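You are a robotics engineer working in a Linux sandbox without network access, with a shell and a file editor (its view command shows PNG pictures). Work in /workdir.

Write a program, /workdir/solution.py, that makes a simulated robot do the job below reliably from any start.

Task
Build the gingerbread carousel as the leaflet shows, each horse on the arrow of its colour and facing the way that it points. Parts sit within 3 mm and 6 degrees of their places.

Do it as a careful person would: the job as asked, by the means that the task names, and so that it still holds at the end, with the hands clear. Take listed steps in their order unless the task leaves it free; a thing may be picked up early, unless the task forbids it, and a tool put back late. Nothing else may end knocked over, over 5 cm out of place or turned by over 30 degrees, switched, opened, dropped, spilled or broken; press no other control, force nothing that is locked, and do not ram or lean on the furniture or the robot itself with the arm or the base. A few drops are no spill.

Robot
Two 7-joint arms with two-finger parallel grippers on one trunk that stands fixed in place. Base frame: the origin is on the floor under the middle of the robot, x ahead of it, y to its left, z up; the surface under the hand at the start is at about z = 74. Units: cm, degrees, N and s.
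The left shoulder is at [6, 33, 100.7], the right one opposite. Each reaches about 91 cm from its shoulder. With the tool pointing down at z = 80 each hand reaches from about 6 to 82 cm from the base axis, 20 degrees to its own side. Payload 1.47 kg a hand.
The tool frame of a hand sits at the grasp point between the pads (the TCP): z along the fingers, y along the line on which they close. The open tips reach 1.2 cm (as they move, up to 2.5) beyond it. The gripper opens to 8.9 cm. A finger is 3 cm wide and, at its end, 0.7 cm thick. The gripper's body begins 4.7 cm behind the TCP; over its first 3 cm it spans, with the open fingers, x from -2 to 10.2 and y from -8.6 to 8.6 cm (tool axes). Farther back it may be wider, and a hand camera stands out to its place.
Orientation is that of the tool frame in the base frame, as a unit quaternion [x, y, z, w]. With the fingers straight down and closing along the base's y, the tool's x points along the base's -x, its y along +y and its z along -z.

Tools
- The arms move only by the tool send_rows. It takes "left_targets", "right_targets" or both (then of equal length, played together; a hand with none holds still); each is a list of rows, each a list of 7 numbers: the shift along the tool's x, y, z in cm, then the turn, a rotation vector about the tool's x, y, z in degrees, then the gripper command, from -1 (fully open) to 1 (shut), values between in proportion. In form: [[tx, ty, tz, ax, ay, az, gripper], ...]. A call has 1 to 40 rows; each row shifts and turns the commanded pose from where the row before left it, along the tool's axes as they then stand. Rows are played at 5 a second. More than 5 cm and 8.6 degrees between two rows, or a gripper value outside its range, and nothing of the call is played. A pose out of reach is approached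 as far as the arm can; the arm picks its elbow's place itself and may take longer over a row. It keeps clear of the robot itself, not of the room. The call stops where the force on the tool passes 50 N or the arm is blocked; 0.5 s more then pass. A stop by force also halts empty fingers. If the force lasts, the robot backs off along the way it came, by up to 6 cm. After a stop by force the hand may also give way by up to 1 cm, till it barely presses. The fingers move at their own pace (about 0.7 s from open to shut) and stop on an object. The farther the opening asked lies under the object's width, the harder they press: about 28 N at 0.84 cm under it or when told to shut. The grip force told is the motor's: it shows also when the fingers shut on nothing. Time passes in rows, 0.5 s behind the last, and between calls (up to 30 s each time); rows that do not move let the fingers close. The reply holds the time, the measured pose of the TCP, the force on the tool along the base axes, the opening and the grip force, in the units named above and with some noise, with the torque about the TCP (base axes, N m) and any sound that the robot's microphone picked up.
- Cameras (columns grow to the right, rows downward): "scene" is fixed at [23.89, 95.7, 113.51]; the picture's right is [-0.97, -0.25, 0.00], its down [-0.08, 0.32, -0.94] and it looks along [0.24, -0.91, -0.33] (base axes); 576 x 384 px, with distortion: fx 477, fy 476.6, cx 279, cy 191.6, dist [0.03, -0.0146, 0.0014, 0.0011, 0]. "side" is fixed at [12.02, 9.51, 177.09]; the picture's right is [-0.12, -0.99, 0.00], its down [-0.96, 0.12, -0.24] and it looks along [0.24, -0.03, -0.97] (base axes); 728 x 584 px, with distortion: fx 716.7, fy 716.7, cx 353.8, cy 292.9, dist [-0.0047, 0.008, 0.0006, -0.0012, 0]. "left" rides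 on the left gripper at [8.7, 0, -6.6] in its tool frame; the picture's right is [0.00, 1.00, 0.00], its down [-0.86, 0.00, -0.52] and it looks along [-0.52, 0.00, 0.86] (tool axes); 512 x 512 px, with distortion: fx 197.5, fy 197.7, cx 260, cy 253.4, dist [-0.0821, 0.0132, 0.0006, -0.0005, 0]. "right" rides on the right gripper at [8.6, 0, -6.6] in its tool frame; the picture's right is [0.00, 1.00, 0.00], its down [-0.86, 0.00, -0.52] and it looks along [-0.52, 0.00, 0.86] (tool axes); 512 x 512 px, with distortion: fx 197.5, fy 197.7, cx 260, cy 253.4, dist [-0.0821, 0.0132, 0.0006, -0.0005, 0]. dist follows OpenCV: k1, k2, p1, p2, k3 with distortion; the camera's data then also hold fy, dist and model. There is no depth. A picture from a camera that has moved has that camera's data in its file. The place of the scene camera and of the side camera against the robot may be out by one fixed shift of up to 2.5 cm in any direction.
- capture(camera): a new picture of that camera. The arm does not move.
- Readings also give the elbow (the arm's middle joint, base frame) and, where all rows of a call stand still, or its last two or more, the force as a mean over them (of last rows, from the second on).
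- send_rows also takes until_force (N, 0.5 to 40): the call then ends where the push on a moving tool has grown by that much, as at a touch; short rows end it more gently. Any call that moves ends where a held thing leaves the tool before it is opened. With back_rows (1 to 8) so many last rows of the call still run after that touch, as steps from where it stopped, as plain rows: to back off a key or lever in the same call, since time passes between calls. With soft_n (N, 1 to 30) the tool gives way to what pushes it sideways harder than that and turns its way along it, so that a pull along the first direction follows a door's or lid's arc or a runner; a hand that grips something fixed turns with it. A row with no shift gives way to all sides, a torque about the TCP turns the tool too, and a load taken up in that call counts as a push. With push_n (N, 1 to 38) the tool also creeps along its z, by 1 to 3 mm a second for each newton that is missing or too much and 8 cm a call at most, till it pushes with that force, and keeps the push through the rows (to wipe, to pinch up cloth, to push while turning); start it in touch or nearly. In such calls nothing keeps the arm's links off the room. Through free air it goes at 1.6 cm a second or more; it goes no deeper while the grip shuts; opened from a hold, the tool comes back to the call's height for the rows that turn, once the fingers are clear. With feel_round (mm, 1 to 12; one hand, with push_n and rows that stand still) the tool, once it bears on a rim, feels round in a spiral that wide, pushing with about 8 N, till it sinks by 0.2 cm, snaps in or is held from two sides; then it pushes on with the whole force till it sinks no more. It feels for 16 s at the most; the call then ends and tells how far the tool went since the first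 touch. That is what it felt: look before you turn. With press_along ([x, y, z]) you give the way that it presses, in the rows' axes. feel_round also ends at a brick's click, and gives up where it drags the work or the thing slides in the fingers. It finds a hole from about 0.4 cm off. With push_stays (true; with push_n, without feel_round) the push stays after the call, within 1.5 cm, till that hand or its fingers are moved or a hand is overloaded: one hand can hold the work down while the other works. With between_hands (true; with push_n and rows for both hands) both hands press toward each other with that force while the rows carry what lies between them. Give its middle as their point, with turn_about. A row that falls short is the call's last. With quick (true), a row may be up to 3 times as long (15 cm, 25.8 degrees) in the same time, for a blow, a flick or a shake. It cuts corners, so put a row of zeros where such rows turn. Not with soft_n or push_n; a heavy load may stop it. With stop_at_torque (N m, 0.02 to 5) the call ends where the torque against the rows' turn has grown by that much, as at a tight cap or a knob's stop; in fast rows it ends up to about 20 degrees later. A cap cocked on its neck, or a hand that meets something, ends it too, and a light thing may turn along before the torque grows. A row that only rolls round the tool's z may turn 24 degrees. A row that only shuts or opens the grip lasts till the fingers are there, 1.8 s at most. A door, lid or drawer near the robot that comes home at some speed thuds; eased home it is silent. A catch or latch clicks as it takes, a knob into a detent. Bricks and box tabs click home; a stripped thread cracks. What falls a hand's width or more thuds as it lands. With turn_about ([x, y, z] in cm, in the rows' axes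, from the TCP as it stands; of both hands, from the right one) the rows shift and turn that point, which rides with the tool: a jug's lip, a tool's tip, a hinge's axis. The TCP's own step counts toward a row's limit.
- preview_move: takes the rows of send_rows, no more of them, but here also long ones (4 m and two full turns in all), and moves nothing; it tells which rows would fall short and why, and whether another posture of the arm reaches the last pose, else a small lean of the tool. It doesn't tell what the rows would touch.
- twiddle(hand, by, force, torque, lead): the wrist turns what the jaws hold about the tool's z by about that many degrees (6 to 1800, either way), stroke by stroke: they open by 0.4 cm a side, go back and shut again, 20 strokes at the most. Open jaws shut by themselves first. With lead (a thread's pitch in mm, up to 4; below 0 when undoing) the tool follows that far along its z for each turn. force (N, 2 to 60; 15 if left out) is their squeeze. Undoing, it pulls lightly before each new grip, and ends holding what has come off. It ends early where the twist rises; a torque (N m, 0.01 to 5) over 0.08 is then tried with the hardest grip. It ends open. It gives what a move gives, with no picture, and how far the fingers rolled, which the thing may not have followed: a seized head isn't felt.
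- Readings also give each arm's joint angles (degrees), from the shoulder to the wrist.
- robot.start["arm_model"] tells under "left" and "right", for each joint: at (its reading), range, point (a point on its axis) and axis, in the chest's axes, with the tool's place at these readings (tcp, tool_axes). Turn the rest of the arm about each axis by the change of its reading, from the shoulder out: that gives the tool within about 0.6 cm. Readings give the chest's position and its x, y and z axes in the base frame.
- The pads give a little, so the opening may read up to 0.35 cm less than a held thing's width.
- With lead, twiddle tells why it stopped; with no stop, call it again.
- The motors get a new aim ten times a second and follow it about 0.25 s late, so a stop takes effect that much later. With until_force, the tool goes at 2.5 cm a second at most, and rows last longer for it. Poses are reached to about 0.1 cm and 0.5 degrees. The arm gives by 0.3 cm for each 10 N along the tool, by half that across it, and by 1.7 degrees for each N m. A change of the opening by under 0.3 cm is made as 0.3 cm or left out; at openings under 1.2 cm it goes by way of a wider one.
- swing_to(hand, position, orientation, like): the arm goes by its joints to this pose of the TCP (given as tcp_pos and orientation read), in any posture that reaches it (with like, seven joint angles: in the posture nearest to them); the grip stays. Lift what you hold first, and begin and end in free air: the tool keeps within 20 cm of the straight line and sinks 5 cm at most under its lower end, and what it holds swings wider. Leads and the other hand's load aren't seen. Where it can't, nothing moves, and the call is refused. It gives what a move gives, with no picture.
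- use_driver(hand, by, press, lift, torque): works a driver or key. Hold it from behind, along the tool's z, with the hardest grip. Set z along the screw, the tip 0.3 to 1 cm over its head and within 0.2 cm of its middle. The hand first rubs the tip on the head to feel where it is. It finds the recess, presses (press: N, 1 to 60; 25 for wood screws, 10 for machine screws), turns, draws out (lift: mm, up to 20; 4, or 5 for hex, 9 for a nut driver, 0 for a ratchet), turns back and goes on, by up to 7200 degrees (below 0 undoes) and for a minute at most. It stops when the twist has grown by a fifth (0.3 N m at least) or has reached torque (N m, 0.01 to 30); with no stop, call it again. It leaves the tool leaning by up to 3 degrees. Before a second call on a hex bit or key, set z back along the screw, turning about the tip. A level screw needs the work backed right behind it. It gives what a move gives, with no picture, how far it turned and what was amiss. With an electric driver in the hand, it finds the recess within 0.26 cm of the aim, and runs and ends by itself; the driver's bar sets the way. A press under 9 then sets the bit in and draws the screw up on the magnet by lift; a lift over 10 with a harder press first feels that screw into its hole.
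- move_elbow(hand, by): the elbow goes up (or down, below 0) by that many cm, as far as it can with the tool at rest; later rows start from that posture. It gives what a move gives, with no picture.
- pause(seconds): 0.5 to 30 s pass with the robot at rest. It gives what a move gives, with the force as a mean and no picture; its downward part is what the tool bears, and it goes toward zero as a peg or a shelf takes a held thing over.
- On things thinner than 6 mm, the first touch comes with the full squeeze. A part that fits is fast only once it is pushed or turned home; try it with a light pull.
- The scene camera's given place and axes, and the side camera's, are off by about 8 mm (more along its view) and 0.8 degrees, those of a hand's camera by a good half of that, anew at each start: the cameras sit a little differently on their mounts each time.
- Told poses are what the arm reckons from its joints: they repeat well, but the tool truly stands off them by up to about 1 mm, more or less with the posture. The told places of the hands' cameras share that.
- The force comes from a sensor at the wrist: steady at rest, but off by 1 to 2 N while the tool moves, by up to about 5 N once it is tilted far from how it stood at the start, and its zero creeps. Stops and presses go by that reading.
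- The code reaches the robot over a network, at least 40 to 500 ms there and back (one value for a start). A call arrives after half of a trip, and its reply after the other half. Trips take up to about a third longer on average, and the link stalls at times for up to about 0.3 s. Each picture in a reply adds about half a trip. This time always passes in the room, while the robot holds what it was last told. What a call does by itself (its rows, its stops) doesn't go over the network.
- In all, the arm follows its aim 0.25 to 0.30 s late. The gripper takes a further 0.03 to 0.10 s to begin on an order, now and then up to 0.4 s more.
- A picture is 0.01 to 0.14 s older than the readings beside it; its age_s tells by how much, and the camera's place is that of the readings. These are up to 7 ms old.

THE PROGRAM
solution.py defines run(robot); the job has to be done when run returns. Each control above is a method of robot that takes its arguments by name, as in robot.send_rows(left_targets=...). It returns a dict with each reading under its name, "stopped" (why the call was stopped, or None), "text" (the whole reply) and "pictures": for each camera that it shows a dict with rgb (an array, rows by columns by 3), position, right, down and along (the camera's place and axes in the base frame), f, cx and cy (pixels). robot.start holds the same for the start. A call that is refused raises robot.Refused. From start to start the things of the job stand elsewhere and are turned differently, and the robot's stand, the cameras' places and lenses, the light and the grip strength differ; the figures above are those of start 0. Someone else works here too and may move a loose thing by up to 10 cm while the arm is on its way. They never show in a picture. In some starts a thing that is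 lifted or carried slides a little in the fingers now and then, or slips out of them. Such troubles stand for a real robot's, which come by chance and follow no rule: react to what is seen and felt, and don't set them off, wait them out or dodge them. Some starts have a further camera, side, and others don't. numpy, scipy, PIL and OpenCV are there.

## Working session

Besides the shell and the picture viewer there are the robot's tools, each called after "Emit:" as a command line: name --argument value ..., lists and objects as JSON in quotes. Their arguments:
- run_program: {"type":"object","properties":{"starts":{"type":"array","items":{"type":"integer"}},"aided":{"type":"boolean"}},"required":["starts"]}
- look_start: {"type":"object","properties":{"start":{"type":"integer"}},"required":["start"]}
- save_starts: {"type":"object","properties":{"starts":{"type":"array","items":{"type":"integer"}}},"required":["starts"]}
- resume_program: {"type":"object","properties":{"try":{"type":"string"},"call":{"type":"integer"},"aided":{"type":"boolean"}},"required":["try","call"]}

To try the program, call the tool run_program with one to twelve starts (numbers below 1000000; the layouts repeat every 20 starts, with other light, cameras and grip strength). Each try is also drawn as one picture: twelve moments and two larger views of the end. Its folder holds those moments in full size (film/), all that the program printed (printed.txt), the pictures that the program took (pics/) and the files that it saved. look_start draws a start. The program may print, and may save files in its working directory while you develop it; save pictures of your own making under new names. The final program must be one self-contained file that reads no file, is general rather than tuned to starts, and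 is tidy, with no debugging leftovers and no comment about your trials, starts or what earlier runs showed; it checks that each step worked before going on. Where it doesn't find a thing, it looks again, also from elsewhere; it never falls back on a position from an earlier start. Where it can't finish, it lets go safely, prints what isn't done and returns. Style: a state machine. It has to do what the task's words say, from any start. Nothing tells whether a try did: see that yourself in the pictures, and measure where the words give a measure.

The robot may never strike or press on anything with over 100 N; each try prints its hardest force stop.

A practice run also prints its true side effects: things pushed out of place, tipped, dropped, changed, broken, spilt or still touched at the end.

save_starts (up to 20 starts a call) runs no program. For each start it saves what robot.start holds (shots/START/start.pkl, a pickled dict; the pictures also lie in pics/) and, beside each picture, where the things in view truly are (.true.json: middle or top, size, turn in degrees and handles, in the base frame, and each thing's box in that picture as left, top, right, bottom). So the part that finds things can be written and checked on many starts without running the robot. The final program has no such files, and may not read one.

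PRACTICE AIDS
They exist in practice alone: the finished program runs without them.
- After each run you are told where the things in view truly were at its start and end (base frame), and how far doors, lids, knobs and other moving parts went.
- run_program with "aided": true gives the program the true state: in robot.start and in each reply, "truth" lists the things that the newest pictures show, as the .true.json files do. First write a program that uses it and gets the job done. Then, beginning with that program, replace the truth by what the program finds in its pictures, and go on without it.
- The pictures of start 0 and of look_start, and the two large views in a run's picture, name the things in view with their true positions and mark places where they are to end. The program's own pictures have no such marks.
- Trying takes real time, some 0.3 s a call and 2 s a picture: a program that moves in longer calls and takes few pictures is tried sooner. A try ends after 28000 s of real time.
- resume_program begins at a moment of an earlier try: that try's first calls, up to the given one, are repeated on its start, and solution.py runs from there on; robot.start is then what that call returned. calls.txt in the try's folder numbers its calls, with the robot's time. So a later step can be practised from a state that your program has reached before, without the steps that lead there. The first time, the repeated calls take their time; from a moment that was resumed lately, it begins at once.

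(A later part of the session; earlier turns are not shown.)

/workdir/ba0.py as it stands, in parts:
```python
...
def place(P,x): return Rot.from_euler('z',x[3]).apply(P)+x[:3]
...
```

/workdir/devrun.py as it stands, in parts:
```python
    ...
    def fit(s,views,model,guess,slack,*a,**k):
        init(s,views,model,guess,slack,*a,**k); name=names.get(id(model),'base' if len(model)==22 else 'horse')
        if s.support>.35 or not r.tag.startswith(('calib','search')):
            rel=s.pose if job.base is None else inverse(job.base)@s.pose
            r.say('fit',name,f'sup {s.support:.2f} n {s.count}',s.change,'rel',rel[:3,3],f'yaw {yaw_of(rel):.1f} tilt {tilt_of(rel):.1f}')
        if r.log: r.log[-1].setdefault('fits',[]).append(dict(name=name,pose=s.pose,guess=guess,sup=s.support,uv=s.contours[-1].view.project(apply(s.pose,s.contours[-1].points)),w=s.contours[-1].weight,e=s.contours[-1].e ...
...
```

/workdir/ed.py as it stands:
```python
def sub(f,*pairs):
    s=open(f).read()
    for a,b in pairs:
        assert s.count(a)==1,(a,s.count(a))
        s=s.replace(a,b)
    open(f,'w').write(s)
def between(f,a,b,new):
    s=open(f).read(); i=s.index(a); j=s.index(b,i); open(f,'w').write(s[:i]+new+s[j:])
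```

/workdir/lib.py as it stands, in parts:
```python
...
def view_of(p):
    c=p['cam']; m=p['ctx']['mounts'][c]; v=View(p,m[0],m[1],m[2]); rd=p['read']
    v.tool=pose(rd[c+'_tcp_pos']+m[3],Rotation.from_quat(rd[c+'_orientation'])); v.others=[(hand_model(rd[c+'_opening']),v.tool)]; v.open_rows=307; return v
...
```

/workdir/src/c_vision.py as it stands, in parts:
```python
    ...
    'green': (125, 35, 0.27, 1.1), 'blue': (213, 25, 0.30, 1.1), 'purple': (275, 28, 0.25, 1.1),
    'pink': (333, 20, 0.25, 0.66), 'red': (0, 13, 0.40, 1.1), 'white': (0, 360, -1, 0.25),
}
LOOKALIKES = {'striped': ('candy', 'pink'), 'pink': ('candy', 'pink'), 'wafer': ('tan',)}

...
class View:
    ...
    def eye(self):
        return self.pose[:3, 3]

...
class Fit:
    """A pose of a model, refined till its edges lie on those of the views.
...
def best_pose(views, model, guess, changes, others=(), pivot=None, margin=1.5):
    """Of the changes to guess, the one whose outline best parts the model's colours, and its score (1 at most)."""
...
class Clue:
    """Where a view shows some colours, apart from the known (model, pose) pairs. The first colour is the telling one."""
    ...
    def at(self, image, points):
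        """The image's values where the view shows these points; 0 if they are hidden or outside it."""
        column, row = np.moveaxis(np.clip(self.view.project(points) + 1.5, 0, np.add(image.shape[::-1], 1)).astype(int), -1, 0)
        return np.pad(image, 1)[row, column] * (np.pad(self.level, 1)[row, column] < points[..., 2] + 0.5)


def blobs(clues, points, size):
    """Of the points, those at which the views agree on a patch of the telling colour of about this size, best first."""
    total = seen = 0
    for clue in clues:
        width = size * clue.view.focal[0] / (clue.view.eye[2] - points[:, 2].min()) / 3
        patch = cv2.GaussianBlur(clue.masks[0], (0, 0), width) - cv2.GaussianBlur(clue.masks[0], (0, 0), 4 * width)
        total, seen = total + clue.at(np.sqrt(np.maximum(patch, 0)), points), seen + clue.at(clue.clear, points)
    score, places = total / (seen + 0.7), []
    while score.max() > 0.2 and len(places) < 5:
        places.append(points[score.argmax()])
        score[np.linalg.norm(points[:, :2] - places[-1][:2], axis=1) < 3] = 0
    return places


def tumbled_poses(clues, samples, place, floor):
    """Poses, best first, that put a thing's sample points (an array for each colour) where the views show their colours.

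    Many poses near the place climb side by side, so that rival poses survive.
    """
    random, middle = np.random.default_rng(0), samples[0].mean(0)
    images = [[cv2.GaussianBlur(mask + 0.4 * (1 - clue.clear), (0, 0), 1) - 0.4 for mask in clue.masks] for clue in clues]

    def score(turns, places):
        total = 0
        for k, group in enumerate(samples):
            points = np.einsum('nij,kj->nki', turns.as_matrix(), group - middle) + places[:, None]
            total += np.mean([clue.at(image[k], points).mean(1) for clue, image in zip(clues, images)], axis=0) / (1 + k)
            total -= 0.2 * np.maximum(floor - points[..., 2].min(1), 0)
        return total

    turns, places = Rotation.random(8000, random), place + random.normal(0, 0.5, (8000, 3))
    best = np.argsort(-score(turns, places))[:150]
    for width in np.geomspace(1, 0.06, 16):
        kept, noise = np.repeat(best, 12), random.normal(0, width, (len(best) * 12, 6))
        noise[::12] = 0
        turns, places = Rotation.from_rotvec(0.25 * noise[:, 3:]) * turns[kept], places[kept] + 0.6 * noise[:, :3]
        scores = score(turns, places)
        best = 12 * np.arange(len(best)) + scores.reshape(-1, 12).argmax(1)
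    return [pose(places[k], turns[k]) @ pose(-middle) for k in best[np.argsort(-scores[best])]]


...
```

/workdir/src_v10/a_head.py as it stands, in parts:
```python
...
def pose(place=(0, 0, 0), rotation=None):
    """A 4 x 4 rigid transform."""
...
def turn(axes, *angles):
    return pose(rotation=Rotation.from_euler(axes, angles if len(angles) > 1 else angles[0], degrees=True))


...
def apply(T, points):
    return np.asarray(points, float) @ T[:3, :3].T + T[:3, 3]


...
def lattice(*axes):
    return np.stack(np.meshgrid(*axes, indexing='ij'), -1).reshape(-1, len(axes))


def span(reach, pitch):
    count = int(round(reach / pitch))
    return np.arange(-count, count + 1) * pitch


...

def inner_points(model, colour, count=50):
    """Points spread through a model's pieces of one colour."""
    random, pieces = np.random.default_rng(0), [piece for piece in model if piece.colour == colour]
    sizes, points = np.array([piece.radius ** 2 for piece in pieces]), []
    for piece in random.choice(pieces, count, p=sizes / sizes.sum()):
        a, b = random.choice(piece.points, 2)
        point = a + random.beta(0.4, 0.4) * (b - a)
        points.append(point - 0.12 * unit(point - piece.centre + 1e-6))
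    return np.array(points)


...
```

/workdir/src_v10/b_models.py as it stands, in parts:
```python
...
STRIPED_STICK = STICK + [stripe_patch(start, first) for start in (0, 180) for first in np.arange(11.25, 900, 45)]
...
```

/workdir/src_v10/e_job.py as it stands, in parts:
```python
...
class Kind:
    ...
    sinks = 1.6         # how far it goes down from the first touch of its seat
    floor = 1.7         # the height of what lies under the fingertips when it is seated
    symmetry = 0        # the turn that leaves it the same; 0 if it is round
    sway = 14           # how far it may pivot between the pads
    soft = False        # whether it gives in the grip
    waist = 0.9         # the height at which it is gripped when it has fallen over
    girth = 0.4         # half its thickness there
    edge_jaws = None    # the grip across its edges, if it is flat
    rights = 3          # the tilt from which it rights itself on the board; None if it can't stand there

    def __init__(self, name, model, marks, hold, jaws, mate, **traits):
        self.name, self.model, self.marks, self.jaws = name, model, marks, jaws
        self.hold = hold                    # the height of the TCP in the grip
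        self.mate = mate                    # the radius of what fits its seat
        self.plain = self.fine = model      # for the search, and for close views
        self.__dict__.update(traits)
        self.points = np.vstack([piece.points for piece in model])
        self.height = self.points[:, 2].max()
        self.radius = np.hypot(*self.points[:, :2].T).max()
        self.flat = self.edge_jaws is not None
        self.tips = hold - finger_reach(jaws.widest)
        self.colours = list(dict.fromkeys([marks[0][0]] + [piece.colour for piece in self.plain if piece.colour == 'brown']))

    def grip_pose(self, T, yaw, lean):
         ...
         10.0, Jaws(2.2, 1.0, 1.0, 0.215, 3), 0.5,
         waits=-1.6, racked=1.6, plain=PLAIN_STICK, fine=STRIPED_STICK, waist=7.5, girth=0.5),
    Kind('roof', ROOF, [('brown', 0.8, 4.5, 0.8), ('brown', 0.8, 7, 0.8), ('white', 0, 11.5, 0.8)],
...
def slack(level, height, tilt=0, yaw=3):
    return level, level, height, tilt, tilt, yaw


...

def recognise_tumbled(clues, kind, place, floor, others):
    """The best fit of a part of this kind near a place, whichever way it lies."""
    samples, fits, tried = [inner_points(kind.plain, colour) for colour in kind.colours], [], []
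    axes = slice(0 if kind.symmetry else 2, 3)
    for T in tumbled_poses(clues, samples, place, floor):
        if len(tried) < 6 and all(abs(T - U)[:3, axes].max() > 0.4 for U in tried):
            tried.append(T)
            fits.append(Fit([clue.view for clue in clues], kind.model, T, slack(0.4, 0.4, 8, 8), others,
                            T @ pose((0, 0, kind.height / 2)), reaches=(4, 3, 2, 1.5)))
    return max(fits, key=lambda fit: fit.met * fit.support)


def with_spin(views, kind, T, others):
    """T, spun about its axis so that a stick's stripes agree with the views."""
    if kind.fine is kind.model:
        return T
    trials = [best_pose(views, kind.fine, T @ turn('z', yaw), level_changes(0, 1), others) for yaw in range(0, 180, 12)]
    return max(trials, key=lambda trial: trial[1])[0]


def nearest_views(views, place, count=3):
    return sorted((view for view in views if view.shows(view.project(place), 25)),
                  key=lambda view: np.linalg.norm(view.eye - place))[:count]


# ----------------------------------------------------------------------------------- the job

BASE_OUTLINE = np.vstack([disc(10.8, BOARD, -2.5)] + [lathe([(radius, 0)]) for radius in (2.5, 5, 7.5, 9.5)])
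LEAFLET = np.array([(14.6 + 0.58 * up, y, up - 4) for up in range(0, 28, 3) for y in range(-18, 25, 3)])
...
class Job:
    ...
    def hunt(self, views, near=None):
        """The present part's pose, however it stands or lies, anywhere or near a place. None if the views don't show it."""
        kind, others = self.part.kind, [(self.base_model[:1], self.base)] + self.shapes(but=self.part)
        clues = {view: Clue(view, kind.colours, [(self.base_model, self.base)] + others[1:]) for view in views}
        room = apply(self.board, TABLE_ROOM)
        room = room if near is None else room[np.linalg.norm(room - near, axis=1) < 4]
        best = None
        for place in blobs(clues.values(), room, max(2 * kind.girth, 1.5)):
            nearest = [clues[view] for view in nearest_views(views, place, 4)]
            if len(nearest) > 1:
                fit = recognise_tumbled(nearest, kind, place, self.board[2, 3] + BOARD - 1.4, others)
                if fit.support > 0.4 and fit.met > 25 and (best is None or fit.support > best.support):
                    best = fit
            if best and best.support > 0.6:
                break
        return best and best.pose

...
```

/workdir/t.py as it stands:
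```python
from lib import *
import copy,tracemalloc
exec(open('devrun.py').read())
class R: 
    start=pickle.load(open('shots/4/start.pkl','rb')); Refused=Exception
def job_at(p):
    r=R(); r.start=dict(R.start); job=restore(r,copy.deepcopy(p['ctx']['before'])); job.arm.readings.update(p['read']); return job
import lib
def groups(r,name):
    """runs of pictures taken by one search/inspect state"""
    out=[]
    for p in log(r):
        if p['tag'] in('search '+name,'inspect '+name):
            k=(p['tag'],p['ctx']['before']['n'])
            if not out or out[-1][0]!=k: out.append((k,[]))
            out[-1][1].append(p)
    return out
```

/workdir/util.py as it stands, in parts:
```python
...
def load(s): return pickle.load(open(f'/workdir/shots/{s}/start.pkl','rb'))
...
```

View /workdir/v/a.png

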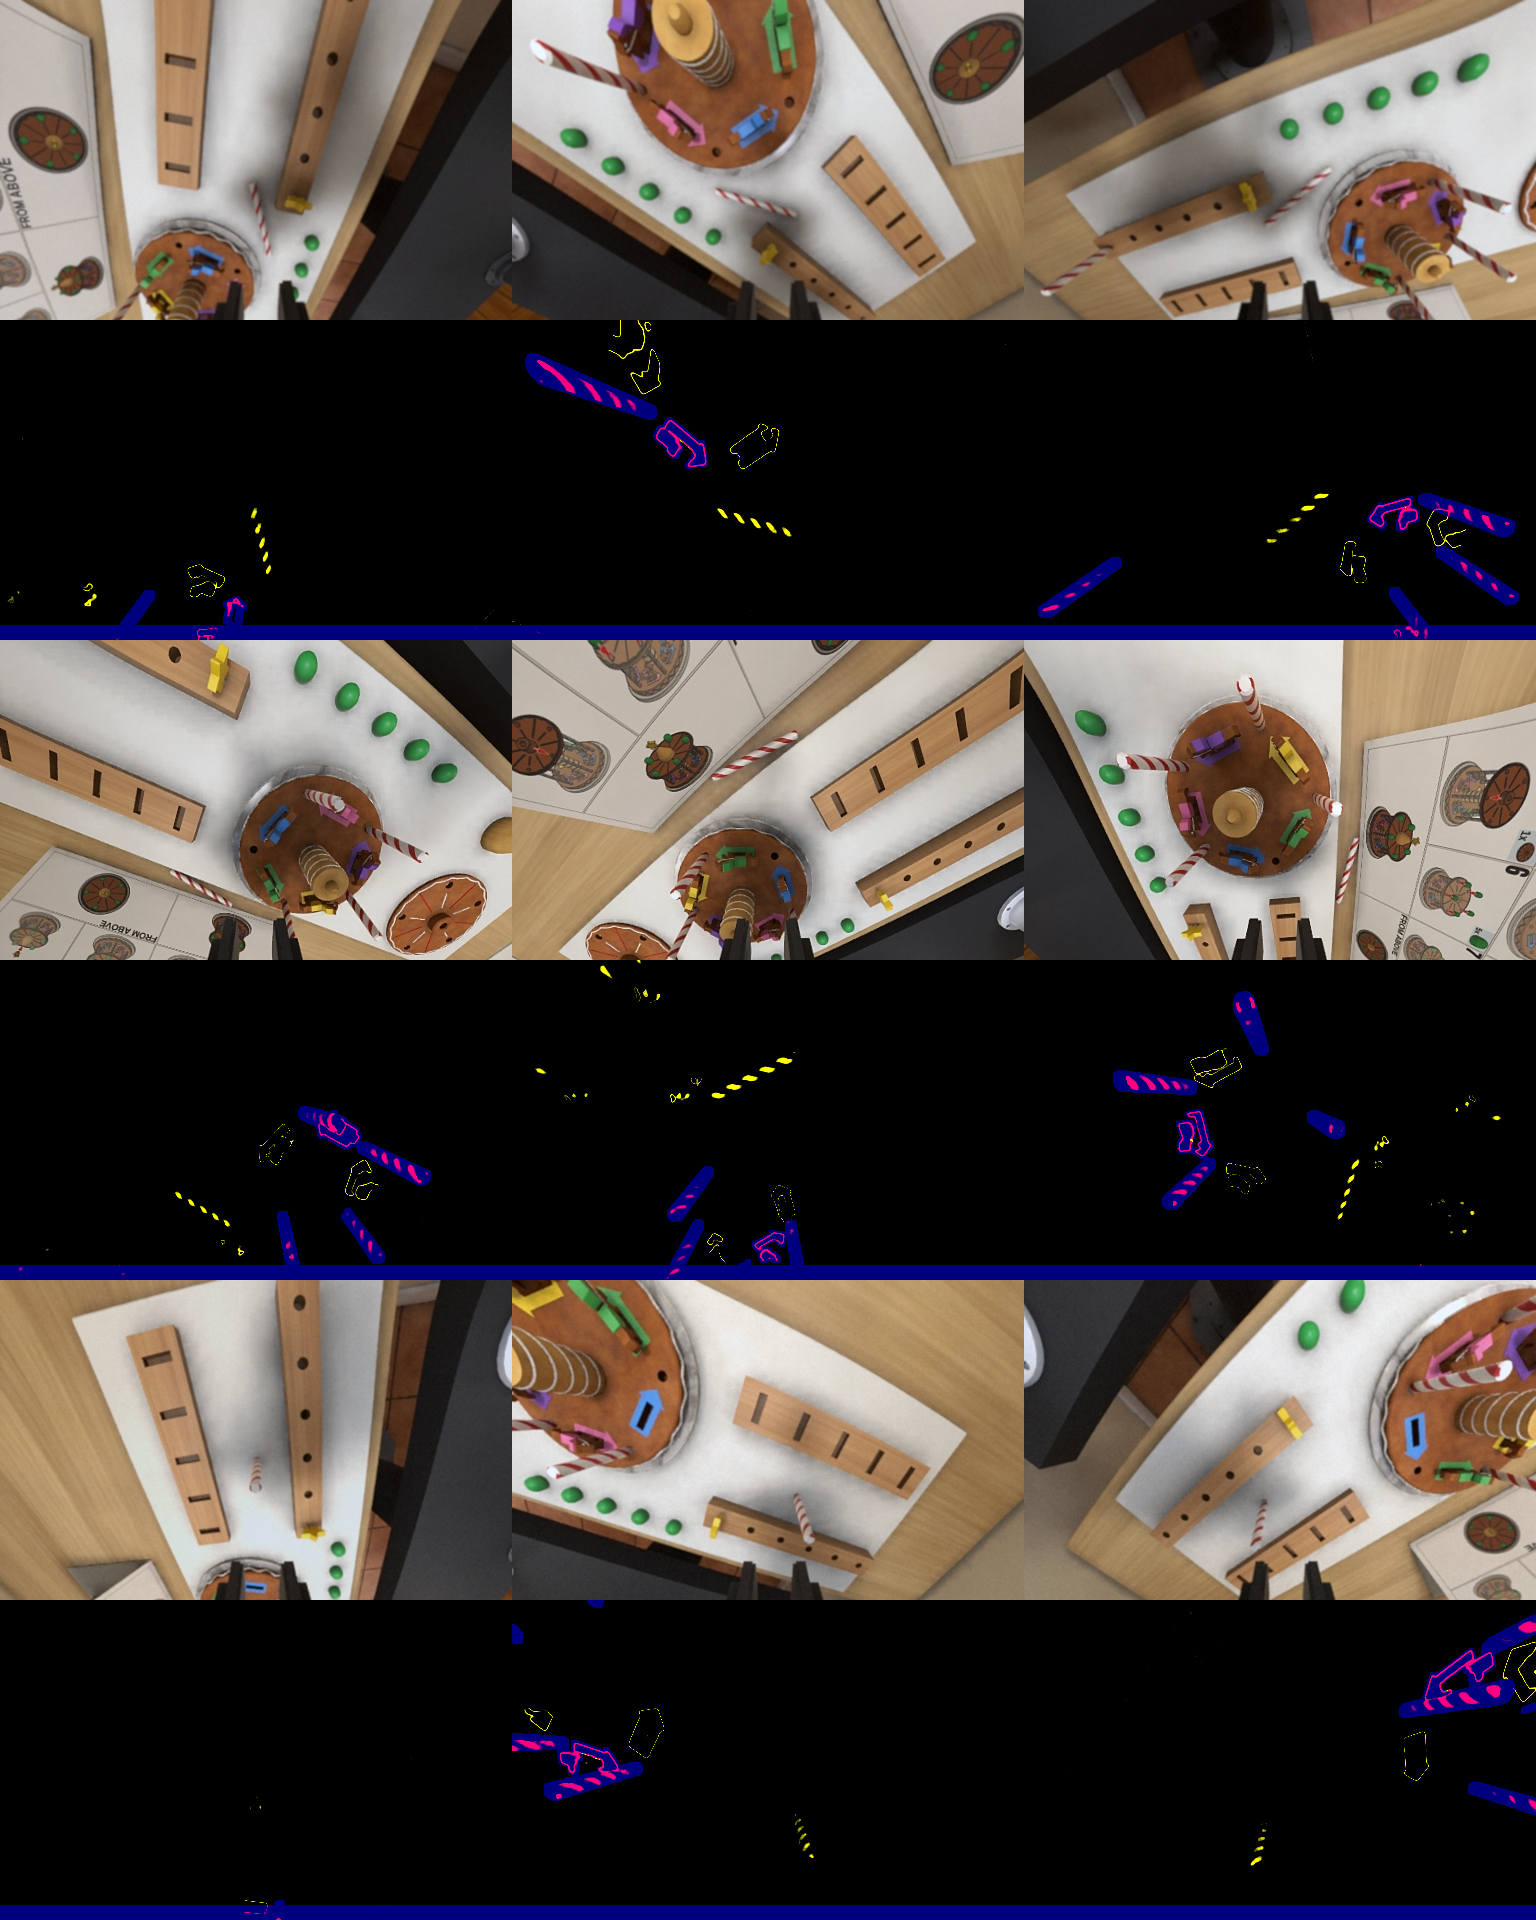

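```bash
cd /workdir && python - <<'E'
from ed import *
sub('src/c_vision.py',
("""LOOKALIKES = {'striped': ('candy', 'pink'), 'pink': ('candy', 'pink'), 'wafer': ('tan',)}""",
 """LOOKALIKES = {'rosy': ('candy', 'pink', 'purple', 'blue'), 'pink': ('candy', 'pink'), 'wafer': ('tan',)}"""),
("""    'pink': (333, 20, 0.25, 0.66), 'red': (0, 13, 0.40, 1.1), 'white': (0, 360, -1, 0.25),""",
 """    'pink': (333, 20, 0.25, 0.66), 'red': (0, 13, 0.40, 1.1), 'rosy': (0, 13, 0.17, 1.1), 'white': (0, 360, -1, 0.25),"""))
sub('src/a_head.py',("""def inner_points(model, colour, count=50):
    \"\"\"Points spread through a model's pieces of one colour.\"\"\"
    random, pieces = np.random.default_rng(0), [piece for piece in model if piece.colour == colour]
    sizes,""","""def inner_points(pieces, count=50):
    \"\"\"Points spread through some pieces of a model.\"\"\"
    random = np.random.default_rng(0)
    sizes,"""))
sub('src/e_job.py',
("""        self.colours = list(dict.fromkeys([marks[0][0]] + [piece.colour for piece in self.plain if piece.colour == 'brown']))
""","""        self.samples = self.samples or {colour: inner_points([piece for piece in self.plain if piece.colour == colour])
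                                        for colour in (marks[0][0], 'brown') if any(piece.colour == colour for piece in self.plain)}
"""),
("""    rights = 3          # the tilt""","""    samples = None      # points inside it by their colours, the most telling colour first
    rights = 3          # the tilt"""),
("""fine=STRIPED_STICK, waist=7.5, girth=0.5),""","""fine=STRIPED_STICK, waist=7.5, girth=0.5,
         samples={'rosy': np.array([(0.3 * np.cos(6 * z), 0.3 * np.sin(6 * z), z) for z in np.linspace(0.3, 11.3, 50)])}),"""),
("Clue(view, kind.colours,","Clue(view, list(kind.samples),"))
between('src/e_job.py','def recognise_tumbled','def nearest_views','''def recognise_tumbled(clues, kind, place, floor, others):
    """The best fit of a part of this kind near a place, whichever way it lies."""
    views, fits, tried = [clue.view for clue in clues], [], []
    axes = slice(0 if kind.symmetry else 2, 3)
    for T in tumbled_poses(clues, list(kind.samples.values()), place, floor):
        if kind.name == 'stick' and T[2, 2] < 0:
            T = end_for_end(kind, T)
        if len(tried) < (2 if kind.name == 'stick' else 6) and all(abs(T - U)[:3, axes].max() > 0.4 for U in tried):
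            tried.append(T)
            T = with_spin(views, kind, T, others, 1.8)
            fits.append(Fit(views, kind.fine, T, slack(0.4, 0.4, 8, 8), others, T @ pose((0, 0, kind.height / 2)), reaches=(4, 3, 2, 1.5)))
    return max(fits, key=lambda fit: fit.met * fit.support)


def end_for_end(kind, T):
    return T @ pose((0, 0, kind.height)) @ turn('x', 180)


def with_spin(views, kind, T, others, slide=0):
    """T, spun about its axis and slid along it so that a stick's stripes agree with the views."""
    if kind.fine is kind.model:
        return T
    slides = lattice([0], [0], span(slide, 0.15), [0], [0], [0])
    trials = [best_pose(views, kind.fine, T @ turn('z', yaw), slides, others) for yaw in range(0, 180, 12)]
    return max(trials, key=lambda trial: trial[1])[0]


''')
E
sed -i 's/for k in \[.*\]:/for k in eval(sys.argv[1]):/' t2.py
cat > t2.py <<'E'
from t import *
C=pickle.load(open('sticks.pkl','rb'))
rt=recognise_tumbled; tp=tumbled_poses
def rec(clues,kind,place,floor,others):
    t=time.time(); f=rt(clues,kind,place,floor,others); print('   at',place.round(1),TB[-1],f'sup {f.support:.2f} met {f.met:.0f} mid',apply(f.pose,(0,0,kind.height/2)).round(1),'axis',f.pose[:3,2].round(2),f'{time.time()-t:.1f}s'); return f
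TB=[]
def tps(*a):
    P=tp(*a); TB.append(f'tumbled {apply(P[0],(0,0,5.8)).round(1)} {P[0][:3,2].round(2)}'); return P
lib.recognise_tumbled=rec; lib.tumbled_poses=tps
for k in eval(sys.argv[1]):
    ps=C[k][:3]; job=job_at(ps[0]); V=[view_of(p) for p in ps]; print(k); job.hunt(V)
E
(python t2.py "[(42,272),(43,218),(43,224),(44,371),(46,284)]" > a.txt 2>&1 &  python t2.py "[(51,250),(52,228),(53,337),(50,564),(49,448)]" > b.txt 2>&1; wait); cat a.txt b.txt
```

```text
(42, 272)
   at [48.1 19.2 78.9] tumbled [47.6 18.4 79.2] [ 0.48  0.54 -0.69] sup 0.26 met 10 mid [47.3 17.8 79.9] axis [-0.47 -0.52  0.71] 7.3s
   at [46.2 16.7 81.3] tumbled [46.3 18.1 81.4] [ 0.03 -0.52  0.86] sup 0.18 met 20 mid [47.  17.9 82.2] axis [-0.02 -0.55  0.83] 12.6s
   at [47.7 10.7 92.7] tumbled [47.8 11.4 93.8] [ 0.61  0.75 -0.24] sup 0.12 met 26 mid [46.8 10.5 94. ] axis [-0.81  0.03  0.58] 9.1s
   at [42.7 11.7 79.5] tumbled [43.3 10.6 77.2] [-0.22  0.86  0.46] sup 0.27 met 17 mid [43.3  9.6 77.1] axis [-0.27  0.84  0.47] 11.3s
   at [41.3 -1.3 76.5] tumbled [40.2  0.6 76. ] [ 0.4  -0.92  0.02] sup 0.51 met 275 mid [40.3  0.7 76. ] axis [ 0.42 -0.91  0.  ] 10.1s
(43, 218)
   at [39.7 19.8 81.8] tumbled [40.2 21.3 79.9] [-0.05 -0.68  0.73] sup 0.40 met 18 mid [40.5 22.6 78.6] axis [-0.14 -0.64  0.75] 6.9s
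   at [40.7 22.8 78.8] tumbled [40.2 21.9 79.7] [-0.06 -0.71  0.7 ] sup 0.33 met 15 mid [41.4 22.  79.9] axis [-0.44 -0.73  0.53] 6.9s
   at [35.  -1.2 76.4] tumbled [37.2 -1.1 76.6] [-0.99  0.05 -0.17] sup 0.71 met 364 mid [38.9 -1.2 76.7] axis [ 0.98 -0.01  0.2 ] 13.9s
(43, 224)
   at [35.5 -1.7 77.6] tumbled [36.6 -1.4 77.9] [-0.72  0.16 -0.68] sup 0.37 met 248 mid [37.9 -1.5 78.3] axis [ 0.8  -0.11  0.59] 15.2s
   at [39.  -2.2 80. ] tumbled [38.8 -1.6 79.1] [ 0.32  0.26 -0.91] sup 0.36 met 244 mid [39.  -1.9 79.7] axis [ 0.77 -0.12  0.63] 13.2s
   at [44.  -1.2 78.2] tumbled [44.3 -1.5 78.7] [ 0.41 -0.33  0.85] sup 0.22 met 80 mid [42.8 -1.7 79.5] axis [-0.63 -0.22  0.75] 14.5s
   at [32.  -8.1 81.2] tumbled [31.5 -8.3 81. ] [ 0.35  0.92 -0.18] sup 0.21 met 13 mid [33.6 -7.8 81.9] axis [0.89 0.11 0.44] 6.7s
   at [46.5 -5.2 87.2] tumbled [45.7 -5.5 87.5] [-0.59  0.35 -0.73] sup 0.16 met 81 mid [46.8 -6.2 88.8] axis [ 0.6  -0.33  0.73] 13.5s
(44, 371)
   at [51.2  8.3 80.6] tumbled [50.9  7.9 78.9] [ 0.38 -0.32  0.87] sup 0.23 met 17 mid [50.6  8.  78.3] axis [ 0.34 -0.26  0.9 ] 11.5s
   at [47.7  1.8 78.8] tumbled [47.3  4.3 78.6] [ 0.2  -0.55  0.81] sup 0.23 met 19 mid [47.3  4.1 79.1] axis [ 0.28 -0.54  0.8 ] 12.2s
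   at [53.8 -4.2 83. ] tumbled [50.8 -3.  79. ] [ 0.5  -0.18  0.85] sup 0.17 met 37 mid [51.2 -2.9 80.4] axis [-0.26  0.22  0.94] 11.0s
   at [ 53.8 -10.7  85.4] tumbled [ 53.6 -11.   82.7] [-0.01  0.    1.  ] sup 0.55 met 236 mid [ 53.6 -11.   84.1] axis [ 0. -0.  1.] 12.7s
   at [53.7  5.8 84.8] tumbled [53.6  4.3 82.1] [0.13 0.37 0.92] sup 0.23 met 29 mid [53.   4.6 82.4] axis [0.24 0.31 0.92] 8.0s
(46, 284)
   at [31.5 -7.1 84.3] tumbled [31.7 -6.9 81.5] [0.01 0.02 1.  ] sup 0.75 met 361 mid [31.6 -6.9 81.3] axis [-0.  0.  1.] 7.2s
(51, 250)
   at [40.3 17.7 81.3] tumbled [39.6 17.5 81.3] [-0.37 -0.7   0.62] sup 0.27 met 21 mid [39.8 18.8 80.1] axis [ 0.33 -0.73  0.6 ] 7.7s
   at [36.8 13.7 79.5] tumbled [36.4 14.2 79. ] [0.01 0.63 0.77] sup 0.31 met 44 mid [36.3 12.9 78.7] axis [0.01 0.75 0.67] 11.8s
   at [41.3  7.7 81.3] tumbled [39.8  8.8 78.9] [ 0.31 -0.34  0.89] sup 0.26 met 36 mid [39.9  9.1 78.7] axis [ 0.32 -0.37  0.87] 11.0s
   at [40.9 20.7 78.9] tumbled [40.5 19.2 79.8] [-0.3  -0.71  0.64] sup 0.20 met 15 mid [41.4 21.1 78.3] axis [-0.73 -0.53  0.44] 6.6s
   at [37.2 -6.3 85.5] tumbled [37.1 -7.5 83.7] [0.16 0.55 0.82] sup 0.21 met 90 mid [37.  -6.3 85.8] axis [-0.4   0.14  0.91] 9.2s
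(52, 228)
   at [56.9 15.5 74.6] tumbled [56.5 13.2 74.7] [ 0.19  0.98 -0.07] sup 0.73 met 297 mid [56.5 12.5 74.5] axis [0.13 0.99 0.  ] 14.7s
(53, 337)
   at [55.9 -4.2 74.7] tumbled [56.5 -0.6 74.9] [ 0.18  0.98 -0.01] sup 0.75 met 358 mid [56.7 -0.1 74.6] axis [0.18 0.98 0.01] 9.9s
(50, 564)
   at [45.9 -2.5 78.3] tumbled [47.  -3.3 79. ] [ 0.32  0.35 -0.88] sup 0.20 met 19 mid [47.4 -3.3 78.4] axis [-0.41 -0.24  0.88] 13.3s
   at [41.9  3.  78.9] tumbled [41.2  4.6 77.7] [-0.22  0.73 -0.64] sup 0.23 met 32 mid [41.9  3.2 79.3] axis [0.2  0.08 0.98] 10.5s
   at [42.9 -2.5 81.9] tumbled [40.8  0.9 80.6] [-0.   -0.34  0.94] sup 0.24 met 31 mid [41.1 -0.3 82.4] axis [-0.09 -0.26  0.96] 10.6s
   at [ 42.1 -22.   85.5] tumbled [ 42.2 -22.2  82.6] [-0.01  0.    1.  ] sup 0.55 met 203 mid [ 42.1 -22.3  81.6] axis [0. 0. 1.] 9.1s
(49, 448)
```

```bash
cd /workdir && python - <<'E'
from ed import *
between('src/c_vision.py','def blobs','def tumbled_poses','''def blobs(clues, points, size):
    """Of the points, those at which two or more views agree on a patch of the telling colour of about this size, best first."""
    votes, seen = [], 0
    for clue in clues:
        width = size * clue.view.focal[0] / (clue.view.eye[2] - points[:, 2].min()) / 3
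        patch = cv2.GaussianBlur(clue.masks[0], (0, 0), width) - cv2.GaussianBlur(clue.masks[0], (0, 0), 4 * width)
        votes.append(clue.at(np.sqrt(np.maximum(patch, 0)), points))
        seen += clue.at(clue.clear, points)
    score, places = (np.sum(votes, 0) - np.max(votes, 0)) / np.maximum(seen, 2), []
    while score.max() > 0.1 and len(places) < 5:
        places.append(points[score.argmax()])
        score[np.linalg.norm(points[:, :2] - places[-1][:2], axis=1) < 3] = 0
    return places


''')
sub('src/c_vision.py',("""    turns, places = Rotation.random(8000, random), place + random.normal(0, 0.5, (8000, 3))
""","""    turns = Rotation.random(8000, random)
    places = place + random.normal(0, 0.4, (8000, 3)) - turns.apply(random.choice(samples[0] - middle, 8000)) * random.random((8000, 1))
"""))
E
(python t2.py "[(42,272),(43,218),(43,224),(44,371),(46,284),(45,331),(45,415),(45,453),(45,480),(48,254),(48,269)]" > a.txt 2>&1 &  python t2.py "[(51,250),(52,228),(52,261),(53,337),(50,564),(49,448),(48,299),(50,470),(50,476),(50,503),(46,224),(46,256)]" > b.txt 2>&1; wait); cat a.txt b.txt
```

```text
(42, 272)
   at [41.3 -1.3 76.5] tumbled [40.1  0.7 75.8] [ 0.4  -0.92 -0.01] sup 0.50 met 273 mid [40.2  1.  76. ] axis [ 0.42 -0.91  0.01] 12.6s
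   at [39.3  2.7 75.9] tumbled [40.2  0.6 75.9] [ 0.41 -0.91 -0.06] sup 0.51 met 276 mid [40.4  0.6 76. ] axis [ 0.42 -0.91  0.  ] 12.7s
   at [41.8 -4.3 75.9] tumbled [40.3  0.2 76. ] [ 0.41 -0.91 -0.03] sup 0.46 met 249 mid [40.8 -0.3 76. ] axis [-0.42  0.91 -0.01] 14.2s
   at [38.2  5.7 75.3] tumbled [40.   1.1 75.7] [-0.41  0.91 -0.06] sup 0.52 met 272 mid [40.2  1.  76. ] axis [ 0.42 -0.91  0.  ] 14.0s
   at [26.3  2.1 82.5] tumbled [21.5  4.9 90. ] [0.73 0.36 0.58] sup 0.07 met 15 mid [21.5  5.4 90.4] axis [0.75 0.38 0.55] 11.1s
(43, 218)
   at [35.  -1.2 76.4] tumbled [37.  -1.1 76.5] [ 0.99 -0.05  0.12] sup 0.73 met 375 mid [38.9 -1.2 76.8] axis [ 0.98 -0.01  0.2 ] 11.5s
(43, 224)
   at [44.  -1.2 78.2] tumbled [44.2 -1.5 78.6] [-0.43  0.33 -0.84] sup 0.22 met 87 mid [44.5 -1.8 79.2] axis [ 0.46 -0.31  0.83] 15.4s
   at [40.1 -0.2 74.6] tumbled [43.1 -1.5 78.3] [ 0.65 -0.24  0.72] sup 0.44 met 245 mid [42.1 -1.1 77. ] axis [-0.98 -0.08  0.16] 14.4s
   at [37.  -1.2 76.4] tumbled [36.7 -2.  80.1] [ 0.18  0.25 -0.95] sup 0.39 met 243 mid [37.  -1.4 77.4] axis [ 0.82 -0.09  0.57] 14.1s
(44, 371)
   at [ 53.8 -10.7  85.4] tumbled [ 53.6 -11.   81.4] [0.01 0.04 1.  ] sup 0.59 met 229 mid [ 53.6 -11.   82.7] axis [0. 0. 1.] 14.5s
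   at [50.7  8.3 80.6] tumbled [50.8  7.9 78.9] [ 0.41 -0.32  0.85] sup 0.24 met 13 mid [50.6  6.9 81. ] axis [ 0.02 -0.38  0.92] 13.1s
   at [53.8 -4.2 82.4] tumbled [49.3 -2.5 76.9] [ 0.84 -0.32  0.43] sup 0.23 met 26 mid [49.8 -2.4 78.2] axis [ 0.85 -0.43  0.32] 12.6s
   at [ 51.4 -32.2  75.8] tumbled [ 56.4 -32.3  75. ] [-0.16  0.99  0.01] sup 0.22 met 3 mid [ 56.3 -28.9  74.8] axis [-0.17 -0.98 -0.04] 8.8s
   at [47.7  1.3 79.4] tumbled [46.9  3.9 78.8] [ 0.29 -0.5   0.82] sup 0.27 met 31 mid [47.4  3.1 80.1] axis [ 0.27 -0.52  0.81] 12.0s
(46, 284)
   at [31.5 -7.1 83.7] tumbled [31.7 -6.9 80.8] [-0.02 -0.   -1.  ] sup 0.72 met 353 mid [31.6 -6.9 81.3] axis [-0. -0.  1.] 11.9s
(45, 331)
   at [ 36.3 -15.6  86.7] tumbled [ 35.8 -17.7  83.3] [0.21 0.5  0.84] sup 0.18 met 80 mid [ 35.7 -18.   83.3] axis [0.25 0.52 0.81] 15.1s
   at [ 49.7 -26.1  79.5] tumbled [ 49.7 -33.9  85.5] [-0.39  0.91  0.12] sup 0.09 met 14 mid [ 50.3 -35.7  85.2] axis [-0.41  0.89  0.19] 11.5s
   at [ 48.7 -23.1  80.1] tumbled [ 49.4 -30.8  86.8] [ 0.97 -0.22  0.05] sup 0.11 met 28 mid [ 50.4 -30.9  86.5] axis [ 0.98 -0.18 -0.01] 11.2s
   at [ 25.3 -13.   81.3] tumbled [ 18.7 -15.7  85.8] [0.71 0.15 0.69] sup 0.03 met 7 mid [ 18.7 -16.2  87.1] axis [0.68 0.59 0.43] 11.3s
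   at [ 35.8 -19.6  92.1] tumbled [ 39.5 -16.7  96.9] [ 0.97 -0.24  0.09] sup 0.11 met 90 mid [ 39.5 -16.6  96.9] axis [ 0.97 -0.22  0.06] 12.3s
(45, 415)
   at [42.  14.9 81.3] tumbled [42.2 15.  82.4] [ 0.02 -0.01 -1.  ] sup 0.82 met 377 mid [42.2 15.  82.7] axis [ 0. -0.  1.] 12.4s
(45, 453)
   at [38.5 18.4 78.3] tumbled [37.4 19.4 77.7] [ 0.73 -0.63  0.26] sup 0.78 met 610 mid [37.6 19.2 77.7] axis [ 0.71 -0.64  0.3 ] 11.4s
(45, 480)
   at [45.  27.4 76.5] tumbled [42.1 25.8 76.3] [0.85 0.52 0.01] sup 0.69 met 538 mid [40.9 25.  76. ] axis [0.86 0.51 0.  ] 12.0s
(48, 254)
   at [ 31.5 -27.6  86.6] tumbled [ 31.5 -32.5  82.1] [-0.    0.02  1.  ] sup 0.65 met 51 mid [ 31.4 -32.6  82.8] axis [0.01 0.01 1.  ] 10.5s
(48, 269)
   at [ 31.5 -27.6  87.2] tumbled [ 31.6 -27.5  95.2] [-0.51  0.85 -0.1 ] sup 0.10 met 102 mid [ 31.9 -28.   95.3] axis [ 0.52 -0.85  0.11] 19.4s
   at [ 33.  -31.1  89. ] tumbled [ 29.9 -27.1  95.2] [ 0.85 -0.02 -0.53] sup 0.15 met 116 mid [ 33.2 -29.7  95.9] axis [-0.3  -0.75  0.59] 17.2s
(51, 250)
   at [37.2 -6.3 85.5] tumbled [36.7 -8.7 81.8] [0.17 0.54 0.83] sup 0.24 met 78 mid [39.1 -7.1 81. ] axis [-0.4   0.15  0.9 ] 8.1s
   at [19.7 -2.2 77.1] tumbled [14.1 -6.5 84.3] [ 0.3   0.77 -0.57] sup 0.02 met 7 mid [16.5 -3.4 84.5] axis [ 0.16 -0.59  0.79] 11.6s
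   at [36.8 13.2 79.5] tumbled [37.2 15.9 77.3] [-0.15 -0.85  0.5 ] sup 0.27 met 32 mid [36.8 17.8 79.9] axis [0.1  0.97 0.23] 11.7s
   at [40.3 19.7 79.5] tumbled [39.6 17.3 81.5] [-0.32 -0.7   0.64] sup 0.26 met 16 mid [39.6 19.5 78.9] axis [ 0.06 -0.63  0.77] 6.9s
   at [36.3 10.2 78.3] tumbled [36.4 14.6 79.5] [ 0.07 -0.62 -0.78] sup 0.31 met 40 mid [36.4 13.6 78.8] axis [-0.01  0.68  0.73] 13.3s
(52, 228)
   at [56.9 15.5 74.6] tumbled [56.4 12.2 74.7] [-0.11 -0.99 -0.05] sup 0.73 met 300 mid [56.5 12.5 74.5] axis [0.13 0.99 0.  ] 9.5s
(52, 261)
   at [55.9  9.  75.8] tumbled [56.6 12.4 75.1] [-0.15 -0.99 -0.05] sup 0.81 met 653 mid [56.5 12.5 74.6] axis [-0.13 -0.99 -0.  ] 14.1s
(53, 337)
   at [56.8  2.3 75.3] tumbled [56.8  0.3 74.7] [ 0.2   0.98 -0.04] sup 0.75 met 358 mid [56.7 -0.1 74.5] axis [0.18 0.98 0.01] 13.5s
(50, 564)
   at [ 42.1 -22.   83.1] tumbled [ 42.1 -22.2  81.4] [-0.03 -0.01 -1.  ] sup 0.56 met 206 mid [ 42.1 -22.3  81.7] axis [ 0. -0.  1.] 12.1s
   at [29.  -9.7 86.7] tumbled [30.  -7.  90.9] [-0.19  0.95  0.26] sup 0.10 met 26 mid [30.7 -4.2 92. ] axis [0.28 0.63 0.72] 5.7s
   at [ 29.5 -12.7  87.9] tumbled [ 29.  -10.3  92.1] [ 0.09  0.29 -0.95] sup 0.09 met 31 mid [ 29.4 -10.1  90.8] axis [-0.03 -0.35  0.94] 14.2s
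   at [ 25.6 -15.2  78.9] tumbled [23.2 -6.5 84. ] [-0.23  0.92  0.33] sup 0.17 met 42 mid [24.4 -9.5 82.7] axis [0.6  0.42 0.69] 11.9s
   at [41.4  2.5 79.5] tumbled [41.3  5.1 78. ] [-0.19  0.8  -0.57] sup 0.25 met 30 mid [41.7  2.8 78.7] axis [0.2  0.19 0.96] 12.0s
(49, 448)
   at [ 30.  -38.3  86.7] tumbled [ 30.  -35.8  92.2] [ 0.08 -0.45 -0.89] sup 0.15 met 61 mid [ 30.2 -36.2  91.2] axis [-0.08  0.47  0.88] 13.9s
(48, 299)
   at [31.3 -6.6 85.4] tumbled [29.3 -6.2 95.9] [ 0.23 -0.4   0.88] sup 0.19 met 68 mid [32.6 -4.8 89.5] axis [0.26 0.44 0.86] 16.1s
   at [39.9  7.8 79.4] tumbled [39.8  7.6 79.3] [-0.59 -0.48  0.65] sup 0.23 met 30 mid [41.2  7.4 80.1] axis [ 0.58 -0.49  0.65] 9.9s
   at [45.8 -4.2 78.2] tumbled [45.  -2.5 76.2] [ 0.94  0.18 -0.29] sup 0.19 met 5 mid [43.4 -3.  75.6] axis [-0.82  0.56  0.15] 12.3s
   at [29.4  4.4 91.4] tumbled [26.9  9.1 95. ] [-0.67  0.74  0.02] sup 0.20 met 16 mid [31.1  6.3 95.4] axis [0.82 0.34 0.46] 13.7s
(50, 470)
   at [ 26.7 -31.2  76.5] tumbled [ 28.  -30.7  75.7] [0.92 0.37 0.1 ] sup 0.70 met 340 mid [ 27.9 -30.7  75.9] axis [-0.93 -0.38 -0.01] 9.9s
(50, 476)
   at [ 30.7 -29.7  76.5] tumbled [ 28.1 -30.8  76.1] [-0.92 -0.39 -0.05] sup 0.75 met 638 mid [ 27.7 -30.8  76. ] axis [-0.93 -0.38 -0.  ] 12.8s
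(50, 503)
   at [39.2 18.9 76.5] tumbled [34.7 18.9 75.9] [-1.   -0.01  0.03] sup 0.71 met 663 mid [35.3 18.9 75.9] axis [1.   0.01 0.  ] 13.2s
(46, 224)
   at [46.8 31.5 75.9] tumbled [47.4 36.3 74.8] [ 0.16  0.99 -0.06] sup 0.14 met 6 mid [52.6 32.3 74.8] axis [-0.97 -0.24  0.04] 9.1s
   at [52.8 35.5 75.9] tumbled [52.1 36.1 74.8] [-0.4   0.92  0.06] sup 0.00 met 0 mid [51.8 36.8 74.8] axis [-0.4   0.92  0.06] 8.3s
   at [52.3 29.  88.5] tumbled [51.  34.6 91.5] [0.18 0.98 0.02] sup 0.08 met 16 mid [49.9 32.9 90.7] axis [ 0.08 -0.81  0.59] 11.1s
   at [47.8 34.5 75.9] tumbled [48.  34.2 74.9] [ 0.67 -0.74  0.03] sup 0.00 met 0 mid [46.8 35.6 74.8] axis [ 0.67 -0.74  0.03] 7.0s
   at [54.8 33.  77.1] tumbled [52.3 36.6 74.5] [ 0.74 -0.67  0.01] sup 0.10 met 5 mid [53.2 36.2 74.9] axis [-0.83  0.55 -0.04] 9.7s
(46, 256)
   at [ 37.  -13.6  86.7] tumbled [ 37.  -18.3  82.9] [-0.    0.01 -1.  ] sup 0.58 met 42 mid [ 37.  -18.3  82.8] axis [-0.  0.  1.] 12.0s
   at [50.5  0.5 78.9] tumbled [46.8  0.7 79.1] [-0.55 -0.33  0.77] sup 0.62 met 13 mid [49.8  1.9 76.8] axis [-0.94 -0.11  0.34] 7.6s
   at [41.9 12.5 78.9] tumbled [45.6 13.7 78.2] [ 0.35  0.64 -0.68] sup 0.28 met 4 mid [45.8 13.6 78.5] axis [-0.37 -0.55  0.75] 7.9s
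   at [42.5  3.5 78.3] tumbled [44.7  3.9 76.4] [ 0.71 -0.59  0.39] sup 0.51 met 15 mid [44.7  3.7 76.4] axis [ 0.76 -0.51  0.4 ] 10.7s
   at [34.5 -3.6 91.5] tumbled [33.6 -0.4 96.9] [ 0.42  0.56 -0.71] sup 0.12 met 19 mid [34.4  0.8 96.1] axis [-0.39 -0.47  0.79] 12.8s
```

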